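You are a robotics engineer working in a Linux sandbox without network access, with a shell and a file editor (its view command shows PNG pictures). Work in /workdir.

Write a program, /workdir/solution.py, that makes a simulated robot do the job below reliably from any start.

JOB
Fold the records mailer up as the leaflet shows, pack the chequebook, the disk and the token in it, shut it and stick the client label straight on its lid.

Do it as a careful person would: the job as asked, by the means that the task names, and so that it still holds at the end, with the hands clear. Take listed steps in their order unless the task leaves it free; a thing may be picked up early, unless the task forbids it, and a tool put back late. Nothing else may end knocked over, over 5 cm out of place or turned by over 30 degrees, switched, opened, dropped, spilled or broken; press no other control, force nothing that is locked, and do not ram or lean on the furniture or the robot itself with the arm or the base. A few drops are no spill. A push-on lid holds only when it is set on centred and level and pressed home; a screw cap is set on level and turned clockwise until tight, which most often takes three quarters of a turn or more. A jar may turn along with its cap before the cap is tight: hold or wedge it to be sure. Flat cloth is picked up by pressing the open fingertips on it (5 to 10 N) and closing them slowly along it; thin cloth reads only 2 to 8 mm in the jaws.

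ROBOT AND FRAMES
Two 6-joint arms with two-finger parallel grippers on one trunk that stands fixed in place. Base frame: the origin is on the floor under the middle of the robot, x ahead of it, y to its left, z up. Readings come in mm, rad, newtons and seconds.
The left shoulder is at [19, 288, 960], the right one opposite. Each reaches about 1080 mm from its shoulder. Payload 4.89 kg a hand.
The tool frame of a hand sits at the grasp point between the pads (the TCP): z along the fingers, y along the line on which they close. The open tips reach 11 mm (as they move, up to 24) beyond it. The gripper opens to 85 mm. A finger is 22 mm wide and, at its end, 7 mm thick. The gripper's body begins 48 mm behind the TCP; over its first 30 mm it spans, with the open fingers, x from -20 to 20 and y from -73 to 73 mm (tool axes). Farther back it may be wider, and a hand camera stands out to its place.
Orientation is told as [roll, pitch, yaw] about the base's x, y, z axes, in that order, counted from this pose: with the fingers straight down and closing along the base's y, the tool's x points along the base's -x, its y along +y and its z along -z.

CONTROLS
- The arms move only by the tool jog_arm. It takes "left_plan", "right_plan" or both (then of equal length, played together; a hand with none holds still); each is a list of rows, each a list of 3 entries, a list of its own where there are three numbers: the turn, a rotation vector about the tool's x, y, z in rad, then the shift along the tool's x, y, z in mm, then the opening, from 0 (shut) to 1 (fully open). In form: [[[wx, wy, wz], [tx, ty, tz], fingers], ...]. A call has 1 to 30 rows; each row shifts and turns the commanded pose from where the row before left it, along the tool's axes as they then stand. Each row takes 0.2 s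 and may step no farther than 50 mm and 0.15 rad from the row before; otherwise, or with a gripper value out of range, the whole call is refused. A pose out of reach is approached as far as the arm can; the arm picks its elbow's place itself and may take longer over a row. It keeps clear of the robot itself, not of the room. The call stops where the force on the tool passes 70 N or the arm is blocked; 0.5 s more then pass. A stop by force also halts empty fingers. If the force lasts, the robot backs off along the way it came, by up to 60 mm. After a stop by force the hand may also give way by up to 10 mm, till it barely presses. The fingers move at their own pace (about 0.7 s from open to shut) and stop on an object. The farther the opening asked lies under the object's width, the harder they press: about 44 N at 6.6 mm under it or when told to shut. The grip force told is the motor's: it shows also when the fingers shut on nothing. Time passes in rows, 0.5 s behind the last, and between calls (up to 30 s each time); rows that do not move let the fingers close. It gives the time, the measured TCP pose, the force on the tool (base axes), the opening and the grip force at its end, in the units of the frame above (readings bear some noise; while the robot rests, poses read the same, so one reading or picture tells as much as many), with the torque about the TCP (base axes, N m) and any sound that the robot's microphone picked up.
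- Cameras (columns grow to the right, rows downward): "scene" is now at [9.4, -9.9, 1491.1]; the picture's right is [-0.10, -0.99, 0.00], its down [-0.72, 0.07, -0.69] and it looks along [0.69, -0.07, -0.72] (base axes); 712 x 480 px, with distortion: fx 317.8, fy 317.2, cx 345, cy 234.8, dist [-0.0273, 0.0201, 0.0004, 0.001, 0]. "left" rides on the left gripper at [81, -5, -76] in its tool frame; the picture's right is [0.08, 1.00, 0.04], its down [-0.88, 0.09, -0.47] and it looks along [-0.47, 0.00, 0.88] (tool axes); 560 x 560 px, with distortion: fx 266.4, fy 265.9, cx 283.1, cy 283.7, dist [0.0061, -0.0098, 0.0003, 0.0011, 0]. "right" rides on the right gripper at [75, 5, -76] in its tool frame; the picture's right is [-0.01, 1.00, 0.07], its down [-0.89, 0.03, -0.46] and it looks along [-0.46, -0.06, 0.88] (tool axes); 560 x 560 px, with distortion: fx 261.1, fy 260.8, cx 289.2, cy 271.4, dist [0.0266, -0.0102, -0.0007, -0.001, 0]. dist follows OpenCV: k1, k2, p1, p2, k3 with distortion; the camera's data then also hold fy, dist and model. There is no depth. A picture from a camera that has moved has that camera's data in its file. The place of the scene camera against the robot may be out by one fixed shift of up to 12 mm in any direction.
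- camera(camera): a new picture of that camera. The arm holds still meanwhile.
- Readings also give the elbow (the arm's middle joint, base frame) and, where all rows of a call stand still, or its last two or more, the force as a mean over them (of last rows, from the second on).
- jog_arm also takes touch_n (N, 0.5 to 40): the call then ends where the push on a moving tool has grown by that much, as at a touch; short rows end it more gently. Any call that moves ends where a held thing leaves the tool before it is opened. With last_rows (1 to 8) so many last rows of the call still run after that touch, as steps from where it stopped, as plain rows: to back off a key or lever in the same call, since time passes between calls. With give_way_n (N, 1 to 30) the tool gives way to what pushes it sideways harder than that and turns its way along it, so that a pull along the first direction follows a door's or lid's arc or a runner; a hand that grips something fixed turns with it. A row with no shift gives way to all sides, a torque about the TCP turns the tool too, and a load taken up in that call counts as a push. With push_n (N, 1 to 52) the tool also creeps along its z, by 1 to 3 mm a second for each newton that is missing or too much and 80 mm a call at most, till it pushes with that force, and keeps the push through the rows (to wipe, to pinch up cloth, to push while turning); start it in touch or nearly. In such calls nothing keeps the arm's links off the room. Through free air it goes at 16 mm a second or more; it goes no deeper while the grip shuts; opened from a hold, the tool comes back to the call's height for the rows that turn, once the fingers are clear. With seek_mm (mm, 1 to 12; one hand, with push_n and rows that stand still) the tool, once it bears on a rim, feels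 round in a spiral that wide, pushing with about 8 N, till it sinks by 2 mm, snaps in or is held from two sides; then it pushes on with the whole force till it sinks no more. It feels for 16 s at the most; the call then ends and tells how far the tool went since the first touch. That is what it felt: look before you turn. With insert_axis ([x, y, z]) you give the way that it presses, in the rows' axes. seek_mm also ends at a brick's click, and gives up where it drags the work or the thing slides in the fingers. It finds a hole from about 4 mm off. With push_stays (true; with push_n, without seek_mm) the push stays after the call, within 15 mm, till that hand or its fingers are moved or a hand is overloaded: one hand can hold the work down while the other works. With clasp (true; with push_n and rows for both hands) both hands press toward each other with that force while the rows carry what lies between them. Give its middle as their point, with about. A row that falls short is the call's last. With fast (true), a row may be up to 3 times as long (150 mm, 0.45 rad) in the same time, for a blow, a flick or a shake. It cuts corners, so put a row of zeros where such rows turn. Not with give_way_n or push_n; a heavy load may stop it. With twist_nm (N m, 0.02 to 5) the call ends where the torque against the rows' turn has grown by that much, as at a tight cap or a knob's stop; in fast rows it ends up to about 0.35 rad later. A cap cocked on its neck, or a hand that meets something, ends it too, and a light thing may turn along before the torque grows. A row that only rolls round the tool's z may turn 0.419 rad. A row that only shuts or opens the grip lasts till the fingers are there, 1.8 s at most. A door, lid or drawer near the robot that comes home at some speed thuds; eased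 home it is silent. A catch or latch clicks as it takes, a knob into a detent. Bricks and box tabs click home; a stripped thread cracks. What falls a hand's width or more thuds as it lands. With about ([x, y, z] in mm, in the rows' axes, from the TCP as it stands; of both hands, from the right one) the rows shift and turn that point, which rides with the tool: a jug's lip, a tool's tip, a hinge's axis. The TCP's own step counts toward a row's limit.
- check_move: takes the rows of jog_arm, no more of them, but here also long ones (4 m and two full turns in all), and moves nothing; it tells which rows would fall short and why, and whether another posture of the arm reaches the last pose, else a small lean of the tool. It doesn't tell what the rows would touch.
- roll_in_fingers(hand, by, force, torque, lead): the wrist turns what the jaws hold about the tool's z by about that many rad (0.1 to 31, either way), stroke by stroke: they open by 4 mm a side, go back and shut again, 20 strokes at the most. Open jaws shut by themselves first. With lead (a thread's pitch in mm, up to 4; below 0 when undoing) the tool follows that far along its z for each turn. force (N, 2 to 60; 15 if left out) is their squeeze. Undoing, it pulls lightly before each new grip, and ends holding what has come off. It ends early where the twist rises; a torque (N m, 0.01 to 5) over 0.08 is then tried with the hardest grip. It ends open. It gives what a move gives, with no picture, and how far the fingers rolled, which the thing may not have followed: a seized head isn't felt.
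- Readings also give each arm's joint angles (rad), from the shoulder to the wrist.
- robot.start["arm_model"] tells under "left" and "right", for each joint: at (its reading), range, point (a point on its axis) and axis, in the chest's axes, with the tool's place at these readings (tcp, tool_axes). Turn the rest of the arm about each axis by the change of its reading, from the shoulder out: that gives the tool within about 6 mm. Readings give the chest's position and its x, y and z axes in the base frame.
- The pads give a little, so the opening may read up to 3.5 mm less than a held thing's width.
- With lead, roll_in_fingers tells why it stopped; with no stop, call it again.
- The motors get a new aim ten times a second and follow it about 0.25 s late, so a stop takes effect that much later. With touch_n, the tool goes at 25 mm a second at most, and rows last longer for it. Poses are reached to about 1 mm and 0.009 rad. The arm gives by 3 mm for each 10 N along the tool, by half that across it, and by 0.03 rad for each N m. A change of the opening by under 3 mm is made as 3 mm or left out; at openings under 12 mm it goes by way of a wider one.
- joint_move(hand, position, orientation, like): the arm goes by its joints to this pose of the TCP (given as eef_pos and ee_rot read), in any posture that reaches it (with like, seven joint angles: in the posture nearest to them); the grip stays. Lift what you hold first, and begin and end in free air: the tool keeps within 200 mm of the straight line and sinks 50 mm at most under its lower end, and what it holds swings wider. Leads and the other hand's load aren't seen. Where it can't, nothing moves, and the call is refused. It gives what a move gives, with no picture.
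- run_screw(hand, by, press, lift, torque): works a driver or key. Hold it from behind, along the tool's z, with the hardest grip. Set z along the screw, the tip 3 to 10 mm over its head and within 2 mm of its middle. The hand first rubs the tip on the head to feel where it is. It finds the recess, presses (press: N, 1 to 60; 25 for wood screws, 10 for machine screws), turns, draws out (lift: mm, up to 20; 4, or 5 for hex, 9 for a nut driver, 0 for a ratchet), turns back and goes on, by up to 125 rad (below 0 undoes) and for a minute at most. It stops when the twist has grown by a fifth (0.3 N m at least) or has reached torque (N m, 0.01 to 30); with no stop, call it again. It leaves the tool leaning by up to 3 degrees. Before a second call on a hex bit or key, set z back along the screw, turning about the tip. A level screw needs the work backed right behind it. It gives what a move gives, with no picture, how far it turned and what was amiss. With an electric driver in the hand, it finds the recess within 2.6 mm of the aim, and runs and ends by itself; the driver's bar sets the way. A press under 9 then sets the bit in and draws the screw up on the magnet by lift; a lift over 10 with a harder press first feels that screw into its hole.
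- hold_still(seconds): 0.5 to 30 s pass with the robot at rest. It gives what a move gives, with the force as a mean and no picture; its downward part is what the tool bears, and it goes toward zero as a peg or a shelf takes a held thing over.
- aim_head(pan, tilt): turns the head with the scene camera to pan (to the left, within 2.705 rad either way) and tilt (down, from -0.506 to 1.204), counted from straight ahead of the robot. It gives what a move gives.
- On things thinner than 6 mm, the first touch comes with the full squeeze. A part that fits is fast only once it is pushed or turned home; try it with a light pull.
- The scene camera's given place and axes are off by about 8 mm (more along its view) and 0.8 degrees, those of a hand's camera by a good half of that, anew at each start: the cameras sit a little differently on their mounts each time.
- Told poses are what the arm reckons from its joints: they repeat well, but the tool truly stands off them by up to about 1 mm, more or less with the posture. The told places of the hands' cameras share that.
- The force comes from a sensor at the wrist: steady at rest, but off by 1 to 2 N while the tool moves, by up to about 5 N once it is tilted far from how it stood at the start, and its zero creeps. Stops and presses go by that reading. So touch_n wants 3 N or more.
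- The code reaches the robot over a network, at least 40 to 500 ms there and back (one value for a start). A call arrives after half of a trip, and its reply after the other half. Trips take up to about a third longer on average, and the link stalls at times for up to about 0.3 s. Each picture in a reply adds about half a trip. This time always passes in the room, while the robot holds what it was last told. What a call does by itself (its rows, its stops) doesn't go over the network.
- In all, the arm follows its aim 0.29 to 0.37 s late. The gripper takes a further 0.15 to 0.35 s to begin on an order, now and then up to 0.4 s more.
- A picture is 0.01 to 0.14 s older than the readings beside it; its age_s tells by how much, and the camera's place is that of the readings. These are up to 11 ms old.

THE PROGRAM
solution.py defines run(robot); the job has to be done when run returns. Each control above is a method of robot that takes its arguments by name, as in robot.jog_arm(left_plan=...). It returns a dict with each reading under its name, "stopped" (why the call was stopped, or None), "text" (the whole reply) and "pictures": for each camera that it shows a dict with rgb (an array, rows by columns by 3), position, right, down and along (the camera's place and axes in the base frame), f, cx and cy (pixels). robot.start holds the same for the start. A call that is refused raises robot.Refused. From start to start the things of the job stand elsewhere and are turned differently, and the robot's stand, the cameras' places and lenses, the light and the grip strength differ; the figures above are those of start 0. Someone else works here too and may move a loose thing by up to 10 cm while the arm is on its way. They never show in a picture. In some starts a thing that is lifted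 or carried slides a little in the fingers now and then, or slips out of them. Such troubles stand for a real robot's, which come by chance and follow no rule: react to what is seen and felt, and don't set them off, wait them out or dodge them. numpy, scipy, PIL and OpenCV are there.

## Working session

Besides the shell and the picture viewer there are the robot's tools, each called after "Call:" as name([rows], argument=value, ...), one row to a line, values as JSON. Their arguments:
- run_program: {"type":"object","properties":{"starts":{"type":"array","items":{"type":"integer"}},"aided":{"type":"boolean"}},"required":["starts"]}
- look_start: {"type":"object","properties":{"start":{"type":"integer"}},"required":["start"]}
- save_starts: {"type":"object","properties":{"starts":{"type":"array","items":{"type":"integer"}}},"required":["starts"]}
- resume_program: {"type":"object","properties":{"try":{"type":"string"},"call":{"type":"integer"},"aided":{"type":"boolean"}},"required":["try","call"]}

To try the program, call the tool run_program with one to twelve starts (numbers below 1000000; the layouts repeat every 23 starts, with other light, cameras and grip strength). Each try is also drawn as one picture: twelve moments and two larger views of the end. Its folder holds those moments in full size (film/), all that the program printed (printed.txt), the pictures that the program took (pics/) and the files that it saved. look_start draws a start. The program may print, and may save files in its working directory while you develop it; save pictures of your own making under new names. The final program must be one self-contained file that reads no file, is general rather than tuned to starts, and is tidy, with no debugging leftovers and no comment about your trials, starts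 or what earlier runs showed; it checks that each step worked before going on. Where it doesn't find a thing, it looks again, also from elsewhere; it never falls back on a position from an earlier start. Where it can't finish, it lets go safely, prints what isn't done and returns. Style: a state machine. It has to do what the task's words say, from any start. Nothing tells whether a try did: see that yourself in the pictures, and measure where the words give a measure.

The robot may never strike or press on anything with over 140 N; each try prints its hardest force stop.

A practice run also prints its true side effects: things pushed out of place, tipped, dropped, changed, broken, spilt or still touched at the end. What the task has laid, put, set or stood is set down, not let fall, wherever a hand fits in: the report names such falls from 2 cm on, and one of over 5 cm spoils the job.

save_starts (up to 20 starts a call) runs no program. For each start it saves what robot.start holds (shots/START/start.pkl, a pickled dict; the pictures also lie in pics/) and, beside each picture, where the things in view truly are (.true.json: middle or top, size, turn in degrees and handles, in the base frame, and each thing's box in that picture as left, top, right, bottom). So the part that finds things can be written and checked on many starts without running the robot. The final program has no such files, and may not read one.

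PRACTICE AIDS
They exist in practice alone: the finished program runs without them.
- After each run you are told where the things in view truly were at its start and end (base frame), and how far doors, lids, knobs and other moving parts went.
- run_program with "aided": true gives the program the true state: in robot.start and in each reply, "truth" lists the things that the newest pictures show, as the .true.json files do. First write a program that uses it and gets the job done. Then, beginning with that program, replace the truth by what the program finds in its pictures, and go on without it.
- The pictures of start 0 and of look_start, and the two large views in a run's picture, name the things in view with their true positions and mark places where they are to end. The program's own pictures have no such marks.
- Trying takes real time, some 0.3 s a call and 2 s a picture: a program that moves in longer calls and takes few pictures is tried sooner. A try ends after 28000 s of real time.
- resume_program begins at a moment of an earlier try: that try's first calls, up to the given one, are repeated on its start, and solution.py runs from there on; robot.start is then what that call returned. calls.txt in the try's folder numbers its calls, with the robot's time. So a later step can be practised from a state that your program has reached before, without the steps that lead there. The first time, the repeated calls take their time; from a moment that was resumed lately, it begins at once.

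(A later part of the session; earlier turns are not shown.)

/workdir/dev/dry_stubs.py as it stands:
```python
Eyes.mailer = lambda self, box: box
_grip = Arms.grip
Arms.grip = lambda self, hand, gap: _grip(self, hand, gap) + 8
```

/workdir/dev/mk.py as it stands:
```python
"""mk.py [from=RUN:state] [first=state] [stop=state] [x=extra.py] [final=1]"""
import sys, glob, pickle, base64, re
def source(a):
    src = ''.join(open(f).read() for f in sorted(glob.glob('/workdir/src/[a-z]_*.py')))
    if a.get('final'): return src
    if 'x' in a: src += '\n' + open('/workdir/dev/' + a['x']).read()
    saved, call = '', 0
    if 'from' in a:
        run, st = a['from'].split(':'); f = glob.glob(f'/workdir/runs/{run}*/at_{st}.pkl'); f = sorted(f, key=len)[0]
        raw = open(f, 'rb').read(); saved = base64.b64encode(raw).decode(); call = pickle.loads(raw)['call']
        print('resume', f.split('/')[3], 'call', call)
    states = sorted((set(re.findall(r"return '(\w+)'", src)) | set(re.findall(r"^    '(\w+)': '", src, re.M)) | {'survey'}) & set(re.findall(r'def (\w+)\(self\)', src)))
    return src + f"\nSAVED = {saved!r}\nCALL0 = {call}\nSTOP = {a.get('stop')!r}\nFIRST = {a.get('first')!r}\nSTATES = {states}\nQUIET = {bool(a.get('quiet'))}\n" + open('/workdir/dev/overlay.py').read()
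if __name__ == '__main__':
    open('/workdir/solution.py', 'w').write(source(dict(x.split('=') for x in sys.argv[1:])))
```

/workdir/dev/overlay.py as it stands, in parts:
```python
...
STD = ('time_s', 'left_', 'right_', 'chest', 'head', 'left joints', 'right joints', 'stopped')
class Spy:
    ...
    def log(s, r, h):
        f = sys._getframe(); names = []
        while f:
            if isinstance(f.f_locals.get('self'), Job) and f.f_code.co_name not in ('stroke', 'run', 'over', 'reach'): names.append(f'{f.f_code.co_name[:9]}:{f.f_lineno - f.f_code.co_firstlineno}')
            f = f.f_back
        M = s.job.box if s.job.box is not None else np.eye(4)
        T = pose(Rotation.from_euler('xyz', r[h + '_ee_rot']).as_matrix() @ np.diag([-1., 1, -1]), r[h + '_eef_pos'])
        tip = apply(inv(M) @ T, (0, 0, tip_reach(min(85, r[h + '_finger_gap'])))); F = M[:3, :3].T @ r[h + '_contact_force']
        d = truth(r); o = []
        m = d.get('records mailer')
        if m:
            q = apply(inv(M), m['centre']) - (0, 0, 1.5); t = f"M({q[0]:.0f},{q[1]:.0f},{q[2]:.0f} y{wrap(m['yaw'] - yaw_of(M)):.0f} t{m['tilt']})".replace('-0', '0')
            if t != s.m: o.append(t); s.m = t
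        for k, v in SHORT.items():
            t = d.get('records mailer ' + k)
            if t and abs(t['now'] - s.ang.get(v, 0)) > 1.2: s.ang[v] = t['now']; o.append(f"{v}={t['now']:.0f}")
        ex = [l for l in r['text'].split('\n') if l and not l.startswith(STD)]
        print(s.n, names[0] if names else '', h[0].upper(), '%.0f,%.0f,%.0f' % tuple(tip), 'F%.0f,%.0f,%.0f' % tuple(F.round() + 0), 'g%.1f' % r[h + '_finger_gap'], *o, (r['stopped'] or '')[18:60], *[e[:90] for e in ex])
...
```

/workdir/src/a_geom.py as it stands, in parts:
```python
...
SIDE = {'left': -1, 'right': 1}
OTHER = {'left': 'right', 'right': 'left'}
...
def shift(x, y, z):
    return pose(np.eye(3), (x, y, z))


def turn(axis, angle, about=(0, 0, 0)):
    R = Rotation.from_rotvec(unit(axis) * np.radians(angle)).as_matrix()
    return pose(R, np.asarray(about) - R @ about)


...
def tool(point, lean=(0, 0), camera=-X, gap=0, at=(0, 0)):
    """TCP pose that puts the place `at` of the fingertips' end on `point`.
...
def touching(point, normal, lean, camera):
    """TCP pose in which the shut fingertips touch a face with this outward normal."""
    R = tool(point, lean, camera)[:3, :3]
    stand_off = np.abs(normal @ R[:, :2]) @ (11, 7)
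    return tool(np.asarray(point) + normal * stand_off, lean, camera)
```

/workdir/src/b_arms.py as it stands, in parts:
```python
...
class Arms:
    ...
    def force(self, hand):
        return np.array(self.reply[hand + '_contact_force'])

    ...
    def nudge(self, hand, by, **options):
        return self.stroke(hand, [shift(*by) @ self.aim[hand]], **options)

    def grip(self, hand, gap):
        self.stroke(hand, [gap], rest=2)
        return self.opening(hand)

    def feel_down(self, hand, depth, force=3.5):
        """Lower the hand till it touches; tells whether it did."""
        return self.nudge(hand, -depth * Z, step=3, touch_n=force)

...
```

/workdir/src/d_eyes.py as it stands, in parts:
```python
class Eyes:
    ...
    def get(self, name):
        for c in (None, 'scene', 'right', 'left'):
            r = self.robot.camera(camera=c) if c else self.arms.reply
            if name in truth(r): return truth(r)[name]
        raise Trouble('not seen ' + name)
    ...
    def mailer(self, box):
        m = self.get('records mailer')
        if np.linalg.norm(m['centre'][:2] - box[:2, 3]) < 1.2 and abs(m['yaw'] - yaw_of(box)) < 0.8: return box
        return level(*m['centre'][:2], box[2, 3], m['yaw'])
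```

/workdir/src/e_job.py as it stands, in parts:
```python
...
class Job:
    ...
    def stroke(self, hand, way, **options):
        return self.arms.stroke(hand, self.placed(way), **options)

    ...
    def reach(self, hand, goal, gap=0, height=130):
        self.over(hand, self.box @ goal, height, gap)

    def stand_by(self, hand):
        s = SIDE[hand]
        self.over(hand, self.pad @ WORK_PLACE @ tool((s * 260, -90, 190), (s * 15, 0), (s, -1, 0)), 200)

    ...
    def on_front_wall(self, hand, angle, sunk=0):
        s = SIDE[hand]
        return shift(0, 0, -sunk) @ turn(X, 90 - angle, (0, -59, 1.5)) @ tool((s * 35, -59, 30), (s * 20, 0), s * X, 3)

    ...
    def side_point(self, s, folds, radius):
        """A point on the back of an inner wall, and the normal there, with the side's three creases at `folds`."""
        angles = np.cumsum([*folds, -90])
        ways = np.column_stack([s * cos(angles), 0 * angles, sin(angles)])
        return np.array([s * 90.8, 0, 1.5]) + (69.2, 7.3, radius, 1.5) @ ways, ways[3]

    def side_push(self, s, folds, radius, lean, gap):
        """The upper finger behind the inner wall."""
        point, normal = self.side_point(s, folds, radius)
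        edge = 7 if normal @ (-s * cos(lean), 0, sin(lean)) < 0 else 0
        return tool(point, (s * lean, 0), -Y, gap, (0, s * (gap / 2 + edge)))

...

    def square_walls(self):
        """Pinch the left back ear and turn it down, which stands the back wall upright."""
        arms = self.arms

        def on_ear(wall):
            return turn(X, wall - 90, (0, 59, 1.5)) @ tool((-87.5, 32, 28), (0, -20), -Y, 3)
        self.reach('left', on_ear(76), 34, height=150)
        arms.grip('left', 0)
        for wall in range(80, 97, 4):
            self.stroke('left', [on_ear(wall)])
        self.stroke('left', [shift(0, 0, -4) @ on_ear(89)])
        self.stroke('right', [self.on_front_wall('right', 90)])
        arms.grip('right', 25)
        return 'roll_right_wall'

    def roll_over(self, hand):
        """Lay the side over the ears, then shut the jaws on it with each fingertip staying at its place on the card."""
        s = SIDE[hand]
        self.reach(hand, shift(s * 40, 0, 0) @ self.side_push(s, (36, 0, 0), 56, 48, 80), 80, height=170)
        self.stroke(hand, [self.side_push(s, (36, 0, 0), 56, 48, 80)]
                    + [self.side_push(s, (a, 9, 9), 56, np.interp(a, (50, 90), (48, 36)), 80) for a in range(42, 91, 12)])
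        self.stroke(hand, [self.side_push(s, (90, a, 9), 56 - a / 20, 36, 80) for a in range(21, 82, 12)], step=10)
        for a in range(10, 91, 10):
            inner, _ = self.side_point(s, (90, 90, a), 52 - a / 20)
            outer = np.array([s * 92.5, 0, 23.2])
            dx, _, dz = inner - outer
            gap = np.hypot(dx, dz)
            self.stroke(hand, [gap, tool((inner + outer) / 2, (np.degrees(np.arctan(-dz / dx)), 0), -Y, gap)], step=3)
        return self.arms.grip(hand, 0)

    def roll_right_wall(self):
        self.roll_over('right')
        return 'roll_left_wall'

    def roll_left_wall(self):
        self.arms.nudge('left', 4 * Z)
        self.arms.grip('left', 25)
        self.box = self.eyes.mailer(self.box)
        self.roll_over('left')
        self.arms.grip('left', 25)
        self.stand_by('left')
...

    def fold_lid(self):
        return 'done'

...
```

```bash
cd /workdir && python3 - <<'E'
s=open('src/e_job.py').read()
a=s.index("    def square_walls("); b=s.index("    def fold_lid(")
s=s[:a]+'''    def square_walls(self):
        """Pinch the left back ear and turn it down to the floor, which stands the back wall upright."""
        arms = self.arms

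        def on_ear(wall):
            return turn(X, wall - 90, (0, 59, 1.5)) @ tool((-87.5, 32, 28), (0, -20), -Y, 3)
        self.reach('left', on_ear(71), 34, height=150)
        arms.grip('left', 0)
        self.stroke('left', [on_ear(80)])
        free = arms.force('left')[2]
        for wall in range(84, 106, 3):
            self.stroke('left', [on_ear(wall)])
            if arms.force('left')[2] > free + 3:
                break
        self.stroke('left', [shift(0, 0, -4) @ on_ear(wall - 5)])
        self.stroke('right', [self.on_front_wall('right', 90)])
        arms.grip('right', 25)
        return 'roll_right_wall'

    def roll_over(self, hand):
        """Lay the side over the ears, then shut the jaws on it with each fingertip staying at its place on the card."""
        s = SIDE[hand]
        self.reach(hand, shift(s * 40, 0, 0) @ self.side_push(s, (36, 0, 0), 56, 48, 80), 80, height=170)
        self.stroke(hand, [self.side_push(s, (36, 0, 0), 56, 48, 80)]
                    + [self.side_push(s, (a, 9, 9), 56, np.interp(a, (50, 90), (48, 36)), 80) for a in range(42, 91, 12)])
        self.stroke(hand, [self.side_push(s, (90, a, 9), 56 - a / 20, 36, 80) for a in range(21, 82, 12)], step=10)
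        way = []
        for a in range(3, 91, 3):
            inner, _ = self.side_point(s, (90, 90, a), 52 - a / 20)
            outer = np.array([s * 92.5, 0, 23.2])
            dx, _, dz = inner - outer
            gap = np.hypot(dx, dz)
            way += [max(gap, 12), tool((inner + outer) / 2, (np.degrees(np.arctan(-dz / dx)), 0), -Y, gap)]
        self.stroke(hand, way)
        return self.arms.grip(hand, 8.2)

    def press_tabs_home(self, hand):
        """The other hand presses on the rolled wall, and the jaws round it let it slip down."""
        s, other, arms = SIDE[hand], OTHER[hand], self.arms
        self.stroke(other, [touching((s * x, -42, z), Z, (-s * 52, -15), -Y) for x, z in ((50, 86), (88, 78))])
        arms.feel_down(other, 14)
        arms.nudge(other, -20 * Z, step=4)
        arms.grip(hand, 12.3)
        arms.nudge(other, -4 * Z, step=4)
        arms.nudge(other, 40 * Z)
        arms.nudge(other, self.box[:3, :3] @ (-s * 50, 0, 0))

    def roll_right_wall(self):
        self.roll_over('right')
        return 'lock_right_wall'

    def lock_right_wall(self):
        arms = self.arms
        arms.nudge('right', -4 * Z)
        arms.nudge('left', 4 * Z)
        arms.grip('left', 25)
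        self.reach('left', tool((30, -100, 55), (-20, -45), -X), 0, 150)
        self.stroke('left', [touching((45, y, 53), -Y, (-20, -45), -X) for y in (-80, -52)], step=5, rest=2)
        self.stroke('left', [tool((20, -90, 60), (-20, -45), -X), tool((20, -80, 100), (-30, -35), -X)])
        self.press_tabs_home('right')
        arms.grip('right', 0)
        return 'roll_left_wall'

    def roll_left_wall(self):
        self.box = self.eyes.mailer(self.box)
        self.roll_over('left')
        return 'lock_left_wall'

    def lock_left_wall(self):
        arms = self.arms
        arms.grip('right', 25)
        self.reach('right', tool((0, -44, 100), (52, -15), -Y), 0, 130)
        self.press_tabs_home('left')
        arms.grip('left', 25)
        self.stand_by('left')
        return 'fold_lid'

'''+s[b:]
open('src/e_job.py','w').write(s)
E
python3 dev/dry.py; python3 dev/mk.py from=028:square_walls
```

```text
1 TROUBLE ik; 19 TROUBLE ik; 20 TROUBLE ik; 5 TROUBLE ik; 
stretch left raise_back_wall:12 3 starts; worst 0.22@6 0.25@3 0.3@0
near lock_right_wall:5 17 starts; worst 90@22 94@7 127@21
near press_tabs_home:3<lock_right_wall:8 19 starts; worst 107@22 110@7 122@0
near press_tabs_home:4<lock_right_wall:8 19 starts; worst 120@22 122@0 122@2
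near press_tabs_home:5<lock_right_wall:8 19 starts; worst 121@0 121@2 121@3
near press_tabs_home:7<lock_right_wall:8 19 starts; worst 123@0 123@2 123@3
near press_tabs_home:8<lock_right_wall:8 19 starts; worst 111@22 116@7 121@0
near press_tabs_home:9<lock_right_wall:8 19 starts; worst 122@22 126@7 136@0
near press_tabs_home:3<lock_left_wall:4 19 starts; worst 122@0 122@2 122@3
near press_tabs_home:4<lock_left_wall:4 19 starts; worst 121@0 121@2 121@3
near press_tabs_home:5<lock_left_wall:4 19 starts; worst 121@0 121@2 121@3
near press_tabs_home:7<lock_left_wall:4 19 starts; worst 123@0 123@2 123@3
near press_tabs_home:8<lock_left_wall:4 19 starts; worst 121@0 121@2 121@3
near press_tabs_home:9<lock_left_wall:4 19 starts; worst 136@0 136@2 136@3
IKFAIL left pick:3<clear_space:4 4 starts; worst -187@1 -94@19 -90@20
near clear_space:7 2 starts; worst 97@22 130@7
near roll_over:14<roll_right_wall:1 2 starts; worst 121@22 126@7
near lock_right_wall:2 2 starts; worst 121@22 126@7
near lock_right_wall:3 2 starts; worst 120@22 125@7
near lock_right_wall:6 2 starts; worst 145@22 148@7
near lock_right_wall:7 2 starts; worst 128@22 129@7
near roll_over:3<roll_left_wall:2 2 starts; worst 104@22 110@7
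near roll_over:14<roll_left_wall:2 2 starts; worst 136@22 143@7
near lock_left_wall:3 2 starts; worst 142@22 149@7
stretch left pick:3<clear_space:4 1 starts; worst 0.29@20
resume 028_start0 call 87
```

Call:
resume_program(try="028_start0", call=87, aided=true)

```text
start 0: the program ran to its end; ended at 334 s after 49 calls; force stops 0; side effects: none; picture: runs/032_start0/film.png
truly, at the start (base frame, mm): records mailer middle [799.0, -316.0, 738.0], turned -46.0 degrees; chequebook middle [737.0, -42.0, 744.0], turned 91.0 degrees; records mailer inside top [802.0, -313.0, 740.0], turned -46.0 degrees; disk middle [522.0, -40.0, 743.0], turned 8.0 degrees; token middle [807.0, 28.0, 745.0], turned 142.0 degrees; client label middle [1080.0, -372.0, 807.0], turned -40.0 degrees; records mailer left front ear middle [654.0, -298.0, 738.0], turned to -0.0 degrees (shut 90.0, open 0.0); records mailer front wall middle [733.0, -380.0, 738.0], turned to 0.0 degrees (shut 90.0, open 0.0); records mailer left wall top middle [686.0, -198.0, 738.0], turned to -0.0 degrees (shut 90.0, open 0.0); records mailer left outer wall middle [712.0, -225.0, 738.0], turned to -0.0 degrees (shut 90.0, open 0.0); records mailer left inner wall middle [660.0, -172.0, 738.0], turned to -0.0 degrees (shut 90.0, open 0.0); records mailer right front ear middle [813.0, -461.0, 738.0], turned to -0.0 degrees (shut 90.0, open 0.0)
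truly, at the end (base frame, mm): records mailer middle [658.0, -112.0, 738.0], turned -86.0 degrees; chequebook middle [420.0, 73.0, 740.0], turned -176.0 degrees; records mailer inside top [662.0, -112.0, 740.0], turned -86.0 degrees; disk middle [359.0, -39.0, 740.0], turned 6.0 degrees; token middle [409.0, -120.0, 741.0], turned -175.0 degrees; client label middle [1080.0, -372.0, 807.0], turned -40.0 degrees; records mailer front wall middle [599.0, -116.0, 773.0], turned to 90.7 degrees (shut 90.0, open 0.0); records mailer left wall top middle [652.0, -25.0, 807.0], turned to 93.7 degrees (shut 90.0, open 0.0); records mailer left front ear middle [620.0, -27.0, 771.0], turned to 89.5 degrees (shut 90.0, open 0.0); records mailer left inner wall middle [652.0, -28.0, 773.0], turned to 85.7 degrees (shut 90.0, open 0.0); records mailer left outer wall middle [652.0, -21.0, 773.0], turned to 89.6 degrees (shut 90.0, open 0.0); records mailer left back ear middle [686.0, -22.0, 773.0], turned to 89.5 degrees (shut 90.0, open 0.0); records mailer lid middle [738.0, -107.0, 862.0], turned to -15.7 degrees (shut 90.0, open 0.0); records mailer back wall middle [718.0, -108.0, 773.0], turned to 87.1 degrees (shut 90.0, open 0.0); records mailer right front ear middle [632.0, -203.0, 771.0], turned to 87.1 degrees (shut 90.0, open 0.0); records mailer right inner wall middle [665.0, -219.0, 810.0], turned to 70.9 degrees (shut 90.0, open 0.0)
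truly, parts that move: records mailer left front ear turns from 90 (shut) to 0 (open) degrees: -0 at the start, -39.3 to 137.2 on the way, 89.5 at the end; records mailer front wall turns from 90 (shut) to 0 (open) degrees: 0 at the start, 0 to 91.3 on the way, 90.7 at the end; records mailer left wall top turns from 90 (shut) to 0 (open) degrees: -0 at the start, -0.4 to 94.9 on the way, 93.7 at the end; records mailer left outer wall turns from 90 (shut) to 0 (open) degrees: -0 at the start, -8.4 to 90.4 on the way, 89.6 at the end; records mailer left inner wall turns from 90 (shut) to 0 (open) degrees: -0 at the start, -0 to 110.2 on the way, 85.7 at the end; records mailer right front ear turns from 90 (shut) to 0 (open) degrees: -0 at the start, -39.2 to 134.3 on the way, 87.1 at the end; records mailer back wall turns from 90 (shut) to 0 (open) degrees: 80.8 at the start, 66.1 to 92.3 on the way, 87.1 at the end; records mailer right back ear turns from 90 (shut) to 0 (open) degrees: -35.9 at the start, -35.9 to 137.5 on the way, 83.8 at the end
t_wall call 99 t=241
100 roll_over:3 R 269,1,36 F-1,-1,0 g80.4 
101 roll_over:3 R 270,0,43 F-1,-1,-1 g80.4 
102 roll_over:4 R 112,-0,105 F0,0,0 g80.8 LFe=70 RFe=88 RBe=89 RO=85 RT=17 RI=7 
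103 roll_over:6 R 64,0,51 F1,-1,2 g80.8 M(0,0,0 y0 t0) RFe=97 RO=90 RT=71 RI=18 
104 roll_over:14 R 86,0,24 F-3,1,3 g14.4 M(0,-1,0 y-1 t0) RFe=90 RT=61 RI=113 
105 roll_over:15 R 88,0,24 F2,0,3 g9.2 LFe=72 RI=119 
== lock_right_wall call 105 t=262
106 lock_righ:2 R 88,0,24 F2,-3,12 g9.6 
107 lock_righ:3 L -88,30,26 F0,-1,0 g2.9 
108 lock_righ:4 L -88,30,26 F1,-2,0 g24.8 LBe=84 
109 lock_righ:5 L 31,-99,56 F2,-1,0 g0.0 M(0,-1,0 y0 t0) F=82 
110 lock_righ:6 L 45,-62,53 F-1,-12,1 g0.0 M(0,3,0 y-1 t0) F=91 LFe=87 RT=62 RI=118 
111 lock_righ:7 L 21,-79,101 F2,-1,-1 g0.0 M(0,2,0 y-1 t0) 
112 press_tab:3 L 89,-41,84 F4,-1,-1 g0.0 
113 press_tab:4 L 89,-41,78 F5,0,0 g0.0 left hand): the force on the tool changed 
114 press_tab:5 L 89,-41,76 F3,-2,32 g0.0 RT=66 RI=114 
115 press_tab:6 R 87,2,24 F-2,0,0 g12.8 B=83 RT=69 RI=108 
116 press_tab:7 L 89,-41,76 F3,-3,39 g0.0 
117 press_tab:8 L 90,-40,94 F4,0,-2 g0.0 M(1,1,0 y0 t0) RT=67 
118 press_tab:9 L 40,-41,96 F4,0,-2 g0.0 
119 lock_righ:9 R 87,2,24 F0,0,0 g9.2 M(0,1,0 y0 t0) RI=113 
== roll_left_wall call 119 t=291
120 roll_over:3 L -271,-0,43 F4,0,-1 g80.4 
121 roll_over:4 L -113,0,104 F3,-1,-1 g80.8 LFe=89 LBe=89 LO=85 LT=16 LI=7 
122 roll_over:6 L -65,1,51 F1,0,0 g80.8 LBe=90 LO=90 LT=73 LI=16 
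123 roll_over:14 L -86,0,25 F1,-1,4 g14.8 M(-1,1,0 y0 t0) LI=100 
124 roll_over:15 L -88,0,26 F-3,-2,7 g9.2 M(0,1,0 y0 t0) LT=70 LI=110 
== lock_left_wall call 124 t=310
125 lock_left:2 R 88,2,24 F-1,2,1 g25.2 M(0,2,0 y0 t0) RT=60 RI=109 
126 lock_left:3 R 12,-38,113 F0,-1,0 g0.0 M(1,2,0 y0 t0) RFe=87 LT=72 LI=108 RI=71 left hand): the held thing left the tool; 
127 lock_left:3 R -0,-44,101 F0,-1,1 g0.0 RBe=81 
128 press_tab:3 R -88,-42,84 F0,-1,0 g0.0 
129 press_tab:4 R -88,-42,78 F-1,-1,1 g0.0 right hand): the force on the tool changed
130 press_tab:5 R -87,-42,75 F1,-7,40 g0.0 LT=84 LI=96  heard: click, click
131 press_tab:6 L -88,-0,23 F1,-1,0 g12.0 M(1,2,1 y0 t0) B=87 RBe=84 LT=95 LI=86 
132 press_tab:7 R -88,-42,74 F-1,-7,47 g0.0 M(1,2,0 y0 t0) 
133 press_tab:8 R -89,-42,94 F0,-1,0 g0.0 LT=94 
134 press_tab:9 R -39,-42,96 F0,-1,0 g0.0 
135 lock_left:5 L -87,1,23 F0,-1,0 g24.8 
136 stand_by:2 L -256,-94,190 F2,0,0 g24.8 
== fold_lid call 136 t=334
END F=91 B=87 Lid=-16 LFe=89 RFe=87 LBe=90 LO=90 LT=94 LI=86 RO=90 RBe=84 RT=60 RI=71
```

```bash
cd /workdir && sed -n 1,14p runs/032_start0/printed.txt | cut -c1-140
```

```text
== square_walls call 87 t=223
88 square_wa:6 L -87,42,37 F0,-1,1 g34.8 M(0,0,1 y0 t0) F=80 B=66 Lid=-16 LFe=73 RFe=69 LBe=80 LO=39 LT=1 LI=1 RO=32 
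89 square_wa:7 L -88,42,36 F-2,1,1 g3.1 LBe=90 
90 square_wa:8 L -88,37,32 F-2,2,1 g2.9 M(0,0,0 y0 t0) B=75 RBe=70 
91 square_wa:11 L -88,35,31 F-2,0,1 g2.9 M(1,0,1 y0 t0) B=79 
92 square_wa:11 L -88,34,29 F-2,1,0 g3.1 M(1,0,0 y0 t0) B=82 RBe=72 
93 square_wa:11 L -88,32,28 F-2,1,0 g2.9 B=85 RBe=77 LO=38 
94 square_wa:11 L -88,30,27 F0,1,0 g2.9 B=88 LFe=72 RBe=81 LO=36 
95 square_wa:11 L -88,29,25 F-2,0,3 g2.9 B=91 RBe=86 
96 square_wa:11 L -88,28,25 F-3,2,5 g2.9 M(1,0,1 y0 t1) B=92 RBe=88 LO=34 
97 square_wa:14 L -88,30,26 F-2,-2,6 g2.9 M(1,0,0 y0 t0) B=90 LFe=71 RBe=84 
98 square_wa:15 R 35,-59,30 F4,-3,12 g2.9 F=90 LFe=85 RFe=84 
99 square_wa:16 R 36,-60,30 F-1,-1,0 g24.8 F=84 LFe=77 RFe=75 
== roll_right_wall call 99 t=241
```

```bash
cd /workdir && python3 - <<'E'
s=open('src/e_job.py').read()
s=s.replace("""        arms.nudge(other, -20 * Z, step=4)
        arms.grip(hand, 12.3)
        arms.nudge(other, -4 * Z, step=4)
""","""        arms.nudge(other, -12 * Z, step=4)
        for _ in range(8):
            arms.nudge(other, -4 * Z, step=4)
            if arms.force(other)[2] > 42:
                break
""")
a=s.index("        arms.nudge('right', -4 * Z)\n"); b=s.index("        self.press_tabs_home('right')")
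s=s[:a]+"""        arms.nudge('left', 4 * Z)
        arms.grip('left', 25)
        self.reach('left', tool((0, -44, 100), (-52, -15), -Y), 0, 130)
"""+s[b:]
s=s.replace("""        arms.grip('right', 0)
        return 'roll_left_wall'""","""        return 'roll_left_wall'""")
open('src/e_job.py','w').write(s)
s=open('dev/overlay.py').read()
s=s.replace("        ex = [l for","        if 'heard' in r['text'] and not hasattr(s, 'told'): s.told = print([k for k in r if not k.startswith(STD)], r.get('heard'))\n        ex = [l for")
open('dev/overlay.py','w').write(s)
E
python3 dev/mk.py from=032:lock_right_wall
```

```text
resume 032_start0 call 105
```

Call:
resume_program(try="032_start0", call=105, aided=true)

```text
start 0: the program ran to its end; ended at 320 s after 29 calls; force stops 0; side effects: none; picture: runs/033_start0/film.png
truly, at the start (base frame, mm): records mailer middle [799.0, -316.0, 738.0], turned -46.0 degrees; chequebook middle [737.0, -42.0, 744.0], turned 91.0 degrees; records mailer inside top [802.0, -313.0, 740.0], turned -46.0 degrees; disk middle [522.0, -40.0, 743.0], turned 8.0 degrees; token middle [807.0, 28.0, 745.0], turned 142.0 degrees; client label middle [1080.0, -372.0, 807.0], turned -40.0 degrees; records mailer left front ear middle [654.0, -298.0, 738.0], turned to -0.0 degrees (shut 90.0, open 0.0); records mailer front wall middle [733.0, -380.0, 738.0], turned to 0.0 degrees (shut 90.0, open 0.0); records mailer left wall top middle [686.0, -198.0, 738.0], turned to -0.0 degrees (shut 90.0, open 0.0); records mailer left outer wall middle [712.0, -225.0, 738.0], turned to -0.0 degrees (shut 90.0, open 0.0); records mailer left inner wall middle [660.0, -172.0, 738.0], turned to -0.0 degrees (shut 90.0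, open 0.0); records mailer right front ear middle [813.0, -461.0, 738.0], turned to -0.0 degrees (shut 90.0, open 0.0)
truly, at the end (base frame, mm): records mailer middle [655.0, -113.0, 738.0], turned -86.0 degrees; chequebook middle [420.0, 73.0, 740.0], turned -176.0 degrees; records mailer inside top [659.0, -113.0, 740.0], turned -86.0 degrees; disk middle [359.0, -39.0, 740.0], turned 6.0 degrees; token middle [409.0, -120.0, 741.0], turned -175.0 degrees; client label middle [1080.0, -372.0, 807.0], turned -40.0 degrees; records mailer front wall middle [594.0, -117.0, 773.0], turned to 87.2 degrees (shut 90.0, open 0.0); records mailer left wall top middle [648.0, -26.0, 808.0], turned to 85.8 degrees (shut 90.0, open 0.0); records mailer left front ear middle [614.0, -28.0, 773.0], turned to 89.5 degrees (shut 90.0, open 0.0); records mailer left inner wall middle [649.0, -30.0, 774.0], turned to 93.6 degrees (shut 90.0, open 0.0); records mailer left outer wall middle [648.0, -22.0, 773.0], turned to 89.6 degrees (shut 90.0, open 0.0); records mailer left back ear middle [682.0, -23.0, 773.0], turned to 89.5 degrees (shut 90.0, open 0.0); records mailer lid middle [735.0, -108.0, 862.0], turned to -15.5 degrees (shut 90.0, open 0.0); records mailer back wall middle [715.0, -109.0, 773.0], turned to 87.2 degrees (shut 90.0, open 0.0); records mailer right front ear middle [627.0, -206.0, 773.0], turned to 83.8 degrees (shut 90.0, open 0.0); records mailer right inner wall middle [662.0, -221.0, 810.0], turned to 71.3 degrees (shut 90.0, open 0.0)
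truly, parts that move: records mailer left front ear turns from 90 (shut) to 0 (open) degrees: -0 at the start, -0 to 90 on the way, 89.5 at the end; records mailer front wall turns from 90 (shut) to 0 (open) degrees: 0 at the start, 0 to 90 on the way, 87.2 at the end; records mailer left wall top turns from 90 (shut) to 0 (open) degrees: -0 at the start, -0 to 86.9 on the way, 85.8 at the end; records mailer left outer wall turns from 90 (shut) to 0 (open) degrees: -0 at the start, -0 to 90.3 on the way, 89.6 at the end; records mailer left inner wall turns from 90 (shut) to 0 (open) degrees: -0 at the start, -0 to 105.9 on the way, 93.6 at the end; records mailer right front ear turns from 90 (shut) to 0 (open) degrees: -0 at the start, -0 to 97.3 on the way, 83.8 at the end; records mailer right outer wall turns from 90 (shut) to 0 (open) degrees: 31.9 at the start, 31.2 to 90.4 on the way, 89.4 at the end; records mailer right back ear turns from 90 (shut) to 0 (open) degrees: 70.1 at the start, 70.1 to 90 on the way, 89.5 at the end
== lock_right_wall call 105 t=262
106 lock_righ:2 L -88,30,26 F0,-1,0 g2.9 M(0,-1,0 y-1 t0) B=90 LFe=73 RFe=90 LBe=91 RBe=90 LO=34 RO=90 RT=60 RI=119 
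107 lock_righ:3 L -88,30,26 F1,-1,0 g24.8 M(0,-1,0 y0 t0) LBe=84 
108 lock_righ:4 L 1,-44,100 F5,0,-1 g0.0 F=82 Lid=-16 
109 press_tab:3 L 89,-41,84 F5,0,-1 g0.0 
110 press_tab:4 L 89,-41,79 F5,0,0 g0.0 left hand): the force on the tool changed 
111 press_tab:5 L 89,-41,78 F4,-2,19 g0.0 
112 press_tab:7 L 89,-41,77 F4,-2,26 g0.0 
113 press_tab:7 L 90,-41,77 F5,-2,31 g0.0 RT=62 RI=118 
114 press_tab:7 L 89,-41,76 F5,-3,38 g0.0 RT=65 RI=115 
115 press_tab:7 L 90,-41,76 F3,-4,45 g0.0 RT=67 RI=113 
116 press_tab:10 L 88,-41,91 F5,-1,-1 g0.0 M(0,-2,1 y0 t0) 
117 press_tab:11 L 39,-41,91 F4,0,-2 g0.0 
== roll_left_wall call 117 t=279
118 roll_over:3 L -271,0,42 F3,0,-2 g80.4 M(0,0,1 y0 t0) 
119 roll_over:4 L -112,0,104 F2,0,-1 g80.8 M(0,0,0 y0 t0) LBe=89 LO=86 LT=16 LI=7 
120 roll_over:6 L -65,1,50 F2,0,0 g80.8 LFe=90 LO=90 LT=74 LI=16 
121 roll_over:14 L -87,1,25 F-2,-1,6 g15.1 M(-1,0,0 y0 t0) LT=73 LI=100 
122 roll_over:15 L -88,1,25 F-4,-1,5 g9.6 M(1,1,0 y0 t0) LT=74 LI=106 
== lock_left_wall call 122 t=300
123 lock_left:2 R 87,2,25 F-1,0,1 g25.6 RT=60 RI=108 
124 lock_left:3 R -0,-44,100 F-1,-1,1 g0.0 M(2,0,0 y0 t0) F=85 B=87 RFe=82 LT=76 LI=104 RI=71 
125 press_tab:3 R -88,-42,84 F0,-1,0 g0.0 
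126 press_tab:4 R -88,-42,78 F-1,-1,1 g0.0 LT=79 LI=101 right hand): the force on the tool changed
127 press_tab:5 R -87,-42,75 F0,-5,24 g0.0 F=87  heard: click, click
128 press_tab:7 R -88,-42,75 F1,-7,31 g0.0 RFe=84 LT=82 LI=98 
129 press_tab:7 R -88,-42,75 F1,-7,41 g0.0 M(2,1,0 y0 t0) LT=84 LI=96 
130 press_tab:7 R -88,-42,75 F1,-8,49 g0.0 LT=86 LI=94 
131 press_tab:10 R -88,-42,94 F0,-1,-1 g0.0 M(2,0,1 y0 t0) 
132 press_tab:11 R -38,-42,94 F-1,-1,0 g0.0 
133 lock_left:5 L -86,1,25 F0,-1,0 g25.2 M(2,1,0 y0 t0) 
134 stand_by:2 L -257,-92,190 F2,-1,0 g25.2 
== fold_lid call 134 t=320
END B=87 LFe=90 RFe=84 LBe=89 RBe=90 LO=90 RO=90 RT=60 RI=71 F=87 Lid=-16 LT=86 LI=94
```

```bash
cd /workdir && ls && wc -l src/* dev/*.py && cat src/a_geom.py src/b_arms.py
```

```text
dev
pics
runs
shots
solution.py
src
start0
tmp
  101 src/a_geom.py
  104 src/b_arms.py
   20 src/d_eyes.py
  287 src/e_job.py
   61 dev/dry.py
    3 dev/dry_stubs.py
   28 dev/e1.py
   17 dev/e10.py
   36 dev/e2.py
   21 dev/e3.py
   17 dev/e4.py
   19 dev/e5.py
   39 dev/e6.py
   25 dev/e7.py
   21 dev/e8.py
   34 dev/e9.py
   28 dev/kin.py
   32 dev/layouts.py
   91 dev/lib0.py
  108 dev/lib1.py
   15 dev/mk.py
   80 dev/overlay.py
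   13 dev/sheet.py
   18 dev/vis0.py
   26 dev/x1.py
 1244 total
"""Fold the records mailer, pack it, shut it and label it."""
import re

import cv2
import numpy as np
from scipy.optimize import least_squares
from scipy.spatial.transform import Rotation

HANDS = ('left', 'right')
SIDE = {'left': -1, 'right': 1}
OTHER = {'left': 'right', 'right': 'left'}
X, Y, Z = np.eye(3)
inv = np.linalg.inv


class Trouble(Exception):
    """A step has not worked."""


# ---------------------------------------------------------------- geometry (mm, degrees)

def sin(a):
    return np.sin(np.radians(a))


def cos(a):
    return np.cos(np.radians(a))


def unit(v):
    return np.asarray(v, float) / np.linalg.norm(v)


def pose(R, p):
    T = np.eye(4)
    T[:3, :3], T[:3, 3] = R, p
    return T


def shift(x, y, z):
    return pose(np.eye(3), (x, y, z))


def turn(axis, angle, about=(0, 0, 0)):
    R = Rotation.from_rotvec(unit(axis) * np.radians(angle)).as_matrix()
    return pose(R, np.asarray(about) - R @ about)


def level(x, y, z, yaw):
    return shift(x, y, z) @ turn(Z, yaw)


def yaw_of(T):
    return np.degrees(np.arctan2(T[1, 0], T[0, 0]))


def wrap(a, period=360):
    return (a + period / 2) % period - period / 2


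def apply(T, points):
    return np.asarray(points, float) @ T[:3, :3].T + T[:3, 3]


def twist(A, B):
    return Rotation.from_matrix(A[:3, :3].T @ B[:3, :3]).as_rotvec()


def blend(A, B, s):
    R = A[:3, :3] @ Rotation.from_rotvec(twist(A, B) * s).as_matrix()
    return pose(R, A[:3, 3] + s * (B[:3, 3] - A[:3, 3]))


def apart(A, B):
    """Distance in mm and angle in rad between two poses."""
    return np.linalg.norm(A[:3, 3] - B[:3, 3]), np.linalg.norm(twist(A, B))


def tip_reach(gap):
    """How far the fingertips stand beyond the TCP at this opening."""
    return 23.8 - 0.9425 * (56.96 - np.sqrt(57.15 ** 2 - (gap / 2 - 4.93) ** 2))


def tool(point, lean=(0, 0), camera=-X, gap=0, at=(0, 0)):
    """TCP pose that puts the place `at` of the fingertips' end on `point`.

    The wrist leans by `lean` toward +x and +y; the hand's camera faces `camera`.
    """
    z = -unit([*np.tan(np.radians(lean)), 1])
    x = unit(camera - z * (np.asarray(camera) @ z))
    R = np.column_stack([x, np.cross(z, x), z])
    return pose(R, np.asarray(point, float) - R @ (*at, tip_reach(gap)))


def touching(point, normal, lean, camera):
    """TCP pose in which the shut fingertips touch a face with this outward normal."""
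    R = tool(point, lean, camera)[:3, :3]
    stand_off = np.abs(normal @ R[:, :2]) @ (11, 7)
    return tool(np.asarray(point) + normal * stand_off, lean, camera)


# ---------------------------------------------------------------- the arms

ARM_STIFFNESS = 2.5        # N for each mm that a hand is held off its aim


class Arms:
    """Moves the hands through poses given in the base frame."""

    def __init__(self, robot):
        self.robot = robot
        self.reply = robot.start
        self.gap = {h: min(85.0, robot.start[h + '_finger_gap']) for h in HANDS}
        self.aim = {h: self.pose(h) for h in HANDS}
        self.pressing, self.carrying = set(), set()
        model, chest = robot.start['arm_model'], robot.start['chest position']
        self.base = {h: np.add(model[h]['point'][0], chest)[:2] for h in HANDS}

    def pose(self, hand):
        R = Rotation.from_euler('xyz', self.reply[hand + '_ee_rot']).as_matrix()
        return pose(R @ np.diag([-1.0, 1.0, -1.0]), self.reply[hand + '_eef_pos'])

    def force(self, hand):
        return np.array(self.reply[hand + '_contact_force'])

    def opening(self, hand):
        return self.reply[hand + '_finger_gap']

    def stroke(self, hand, way, step=20, rad=0.14, rest=0, **options):
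        """Go on from the last aim through `way`: poses, and openings for the rows after them."""
        self.pressing.discard(hand)
        rows, last = [], self.aim[hand]
        for goal in way:
            if np.ndim(goal) == 0:
                self.gap[hand] = float(goal)
                continue
            n = max(1, int(np.ceil(max(np.divide(apart(last, goal), (step, rad))))))
            rows += [(blend(last, goal, (i + 1) / n), self.gap[hand]) for i in range(n)]
            last = goal
        rows += [(last, self.gap[hand])] * rest
        while rows:
            plan = []
            for goal, gap in rows[:30]:
                move = inv(self.aim[hand]) @ goal
                plan.append([twist(self.aim[hand], goal).round(6).tolist(), move[:3, 3].round(4).tolist(), gap / 85])
                self.aim[hand] = goal
            self.reply = self.robot.jog_arm(**{hand + '_plan': plan}, **options)
            stop = self.reply['stopped']
            self.aim[OTHER[hand]] = self.pose(OTHER[hand])
            if stop or 'push_n' in options:
                self.aim[hand] = self.pose(hand)
            if not stop:
                rows = rows[30:]
            elif 'left the tool' in stop and hand not in self.carrying:
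                left_over = [w for goal, gap in rows[int(re.search(r'row (\d+)', stop)[1]) - 1:] for w in (gap, goal)]
                return self.stroke(hand, left_over, 49, 0.149, **options)
            elif 'left the tool' in stop:
                self.carrying.discard(hand)
                raise Trouble(f'the {hand} hand lost what it held')
            elif 'touch_n' in options:
                return True
            else:
                raise Trouble(stop)
        return False

    def travel(self, hand, way, step=45):
        """Move through free air."""
        if hand in self.pressing:
            self.nudge(hand, 22 * Z)
        self.aim[hand] = self.pose(hand)
        self.stroke(hand, way, step)
        if apart(self.aim[hand], self.pose(hand))[0] > 2:
            goal, self.aim[hand] = self.aim[hand], self.pose(hand)
            self.stroke(hand, [goal], step)
        if apart(self.aim[hand], self.pose(hand))[0] > 8:
            raise Trouble(f'the {hand} hand fell short of its place')

    def ease(self, hand):
        """Take the push off a pressing hand, and leave it where it is."""
        if hand in self.pressing:
            self.nudge(hand, self.force(hand)[2] / ARM_STIFFNESS * Z, step=4)
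            self.aim[hand] = self.pose(hand)

    def nudge(self, hand, by, **options):
        return self.stroke(hand, [shift(*by) @ self.aim[hand]], **options)

    def grip(self, hand, gap):
        self.stroke(hand, [gap], rest=2)
        return self.opening(hand)

    def feel_down(self, hand, depth, force=3.5):
        """Lower the hand till it touches; tells whether it did."""
        return self.nudge(hand, -depth * Z, step=3, touch_n=force)

    def press(self, hand, force):
        """Press straight down from just over a surface, till this hand is moved again."""
        options = dict(push_n=force, insert_axis=(-self.aim[hand][2, :3]).tolist(), push_stays=True)
        unloaded = self.force(hand)
        self.stroke(hand, [], rest=8, **options)
        drag = (self.force(hand) - unloaded) * (1, 1, 0)
        if np.linalg.norm(drag) > 3:
            self.nudge(hand, drag / ARM_STIFFNESS, step=2, rest=3, **options)
        self.pressing.add(hand)
```

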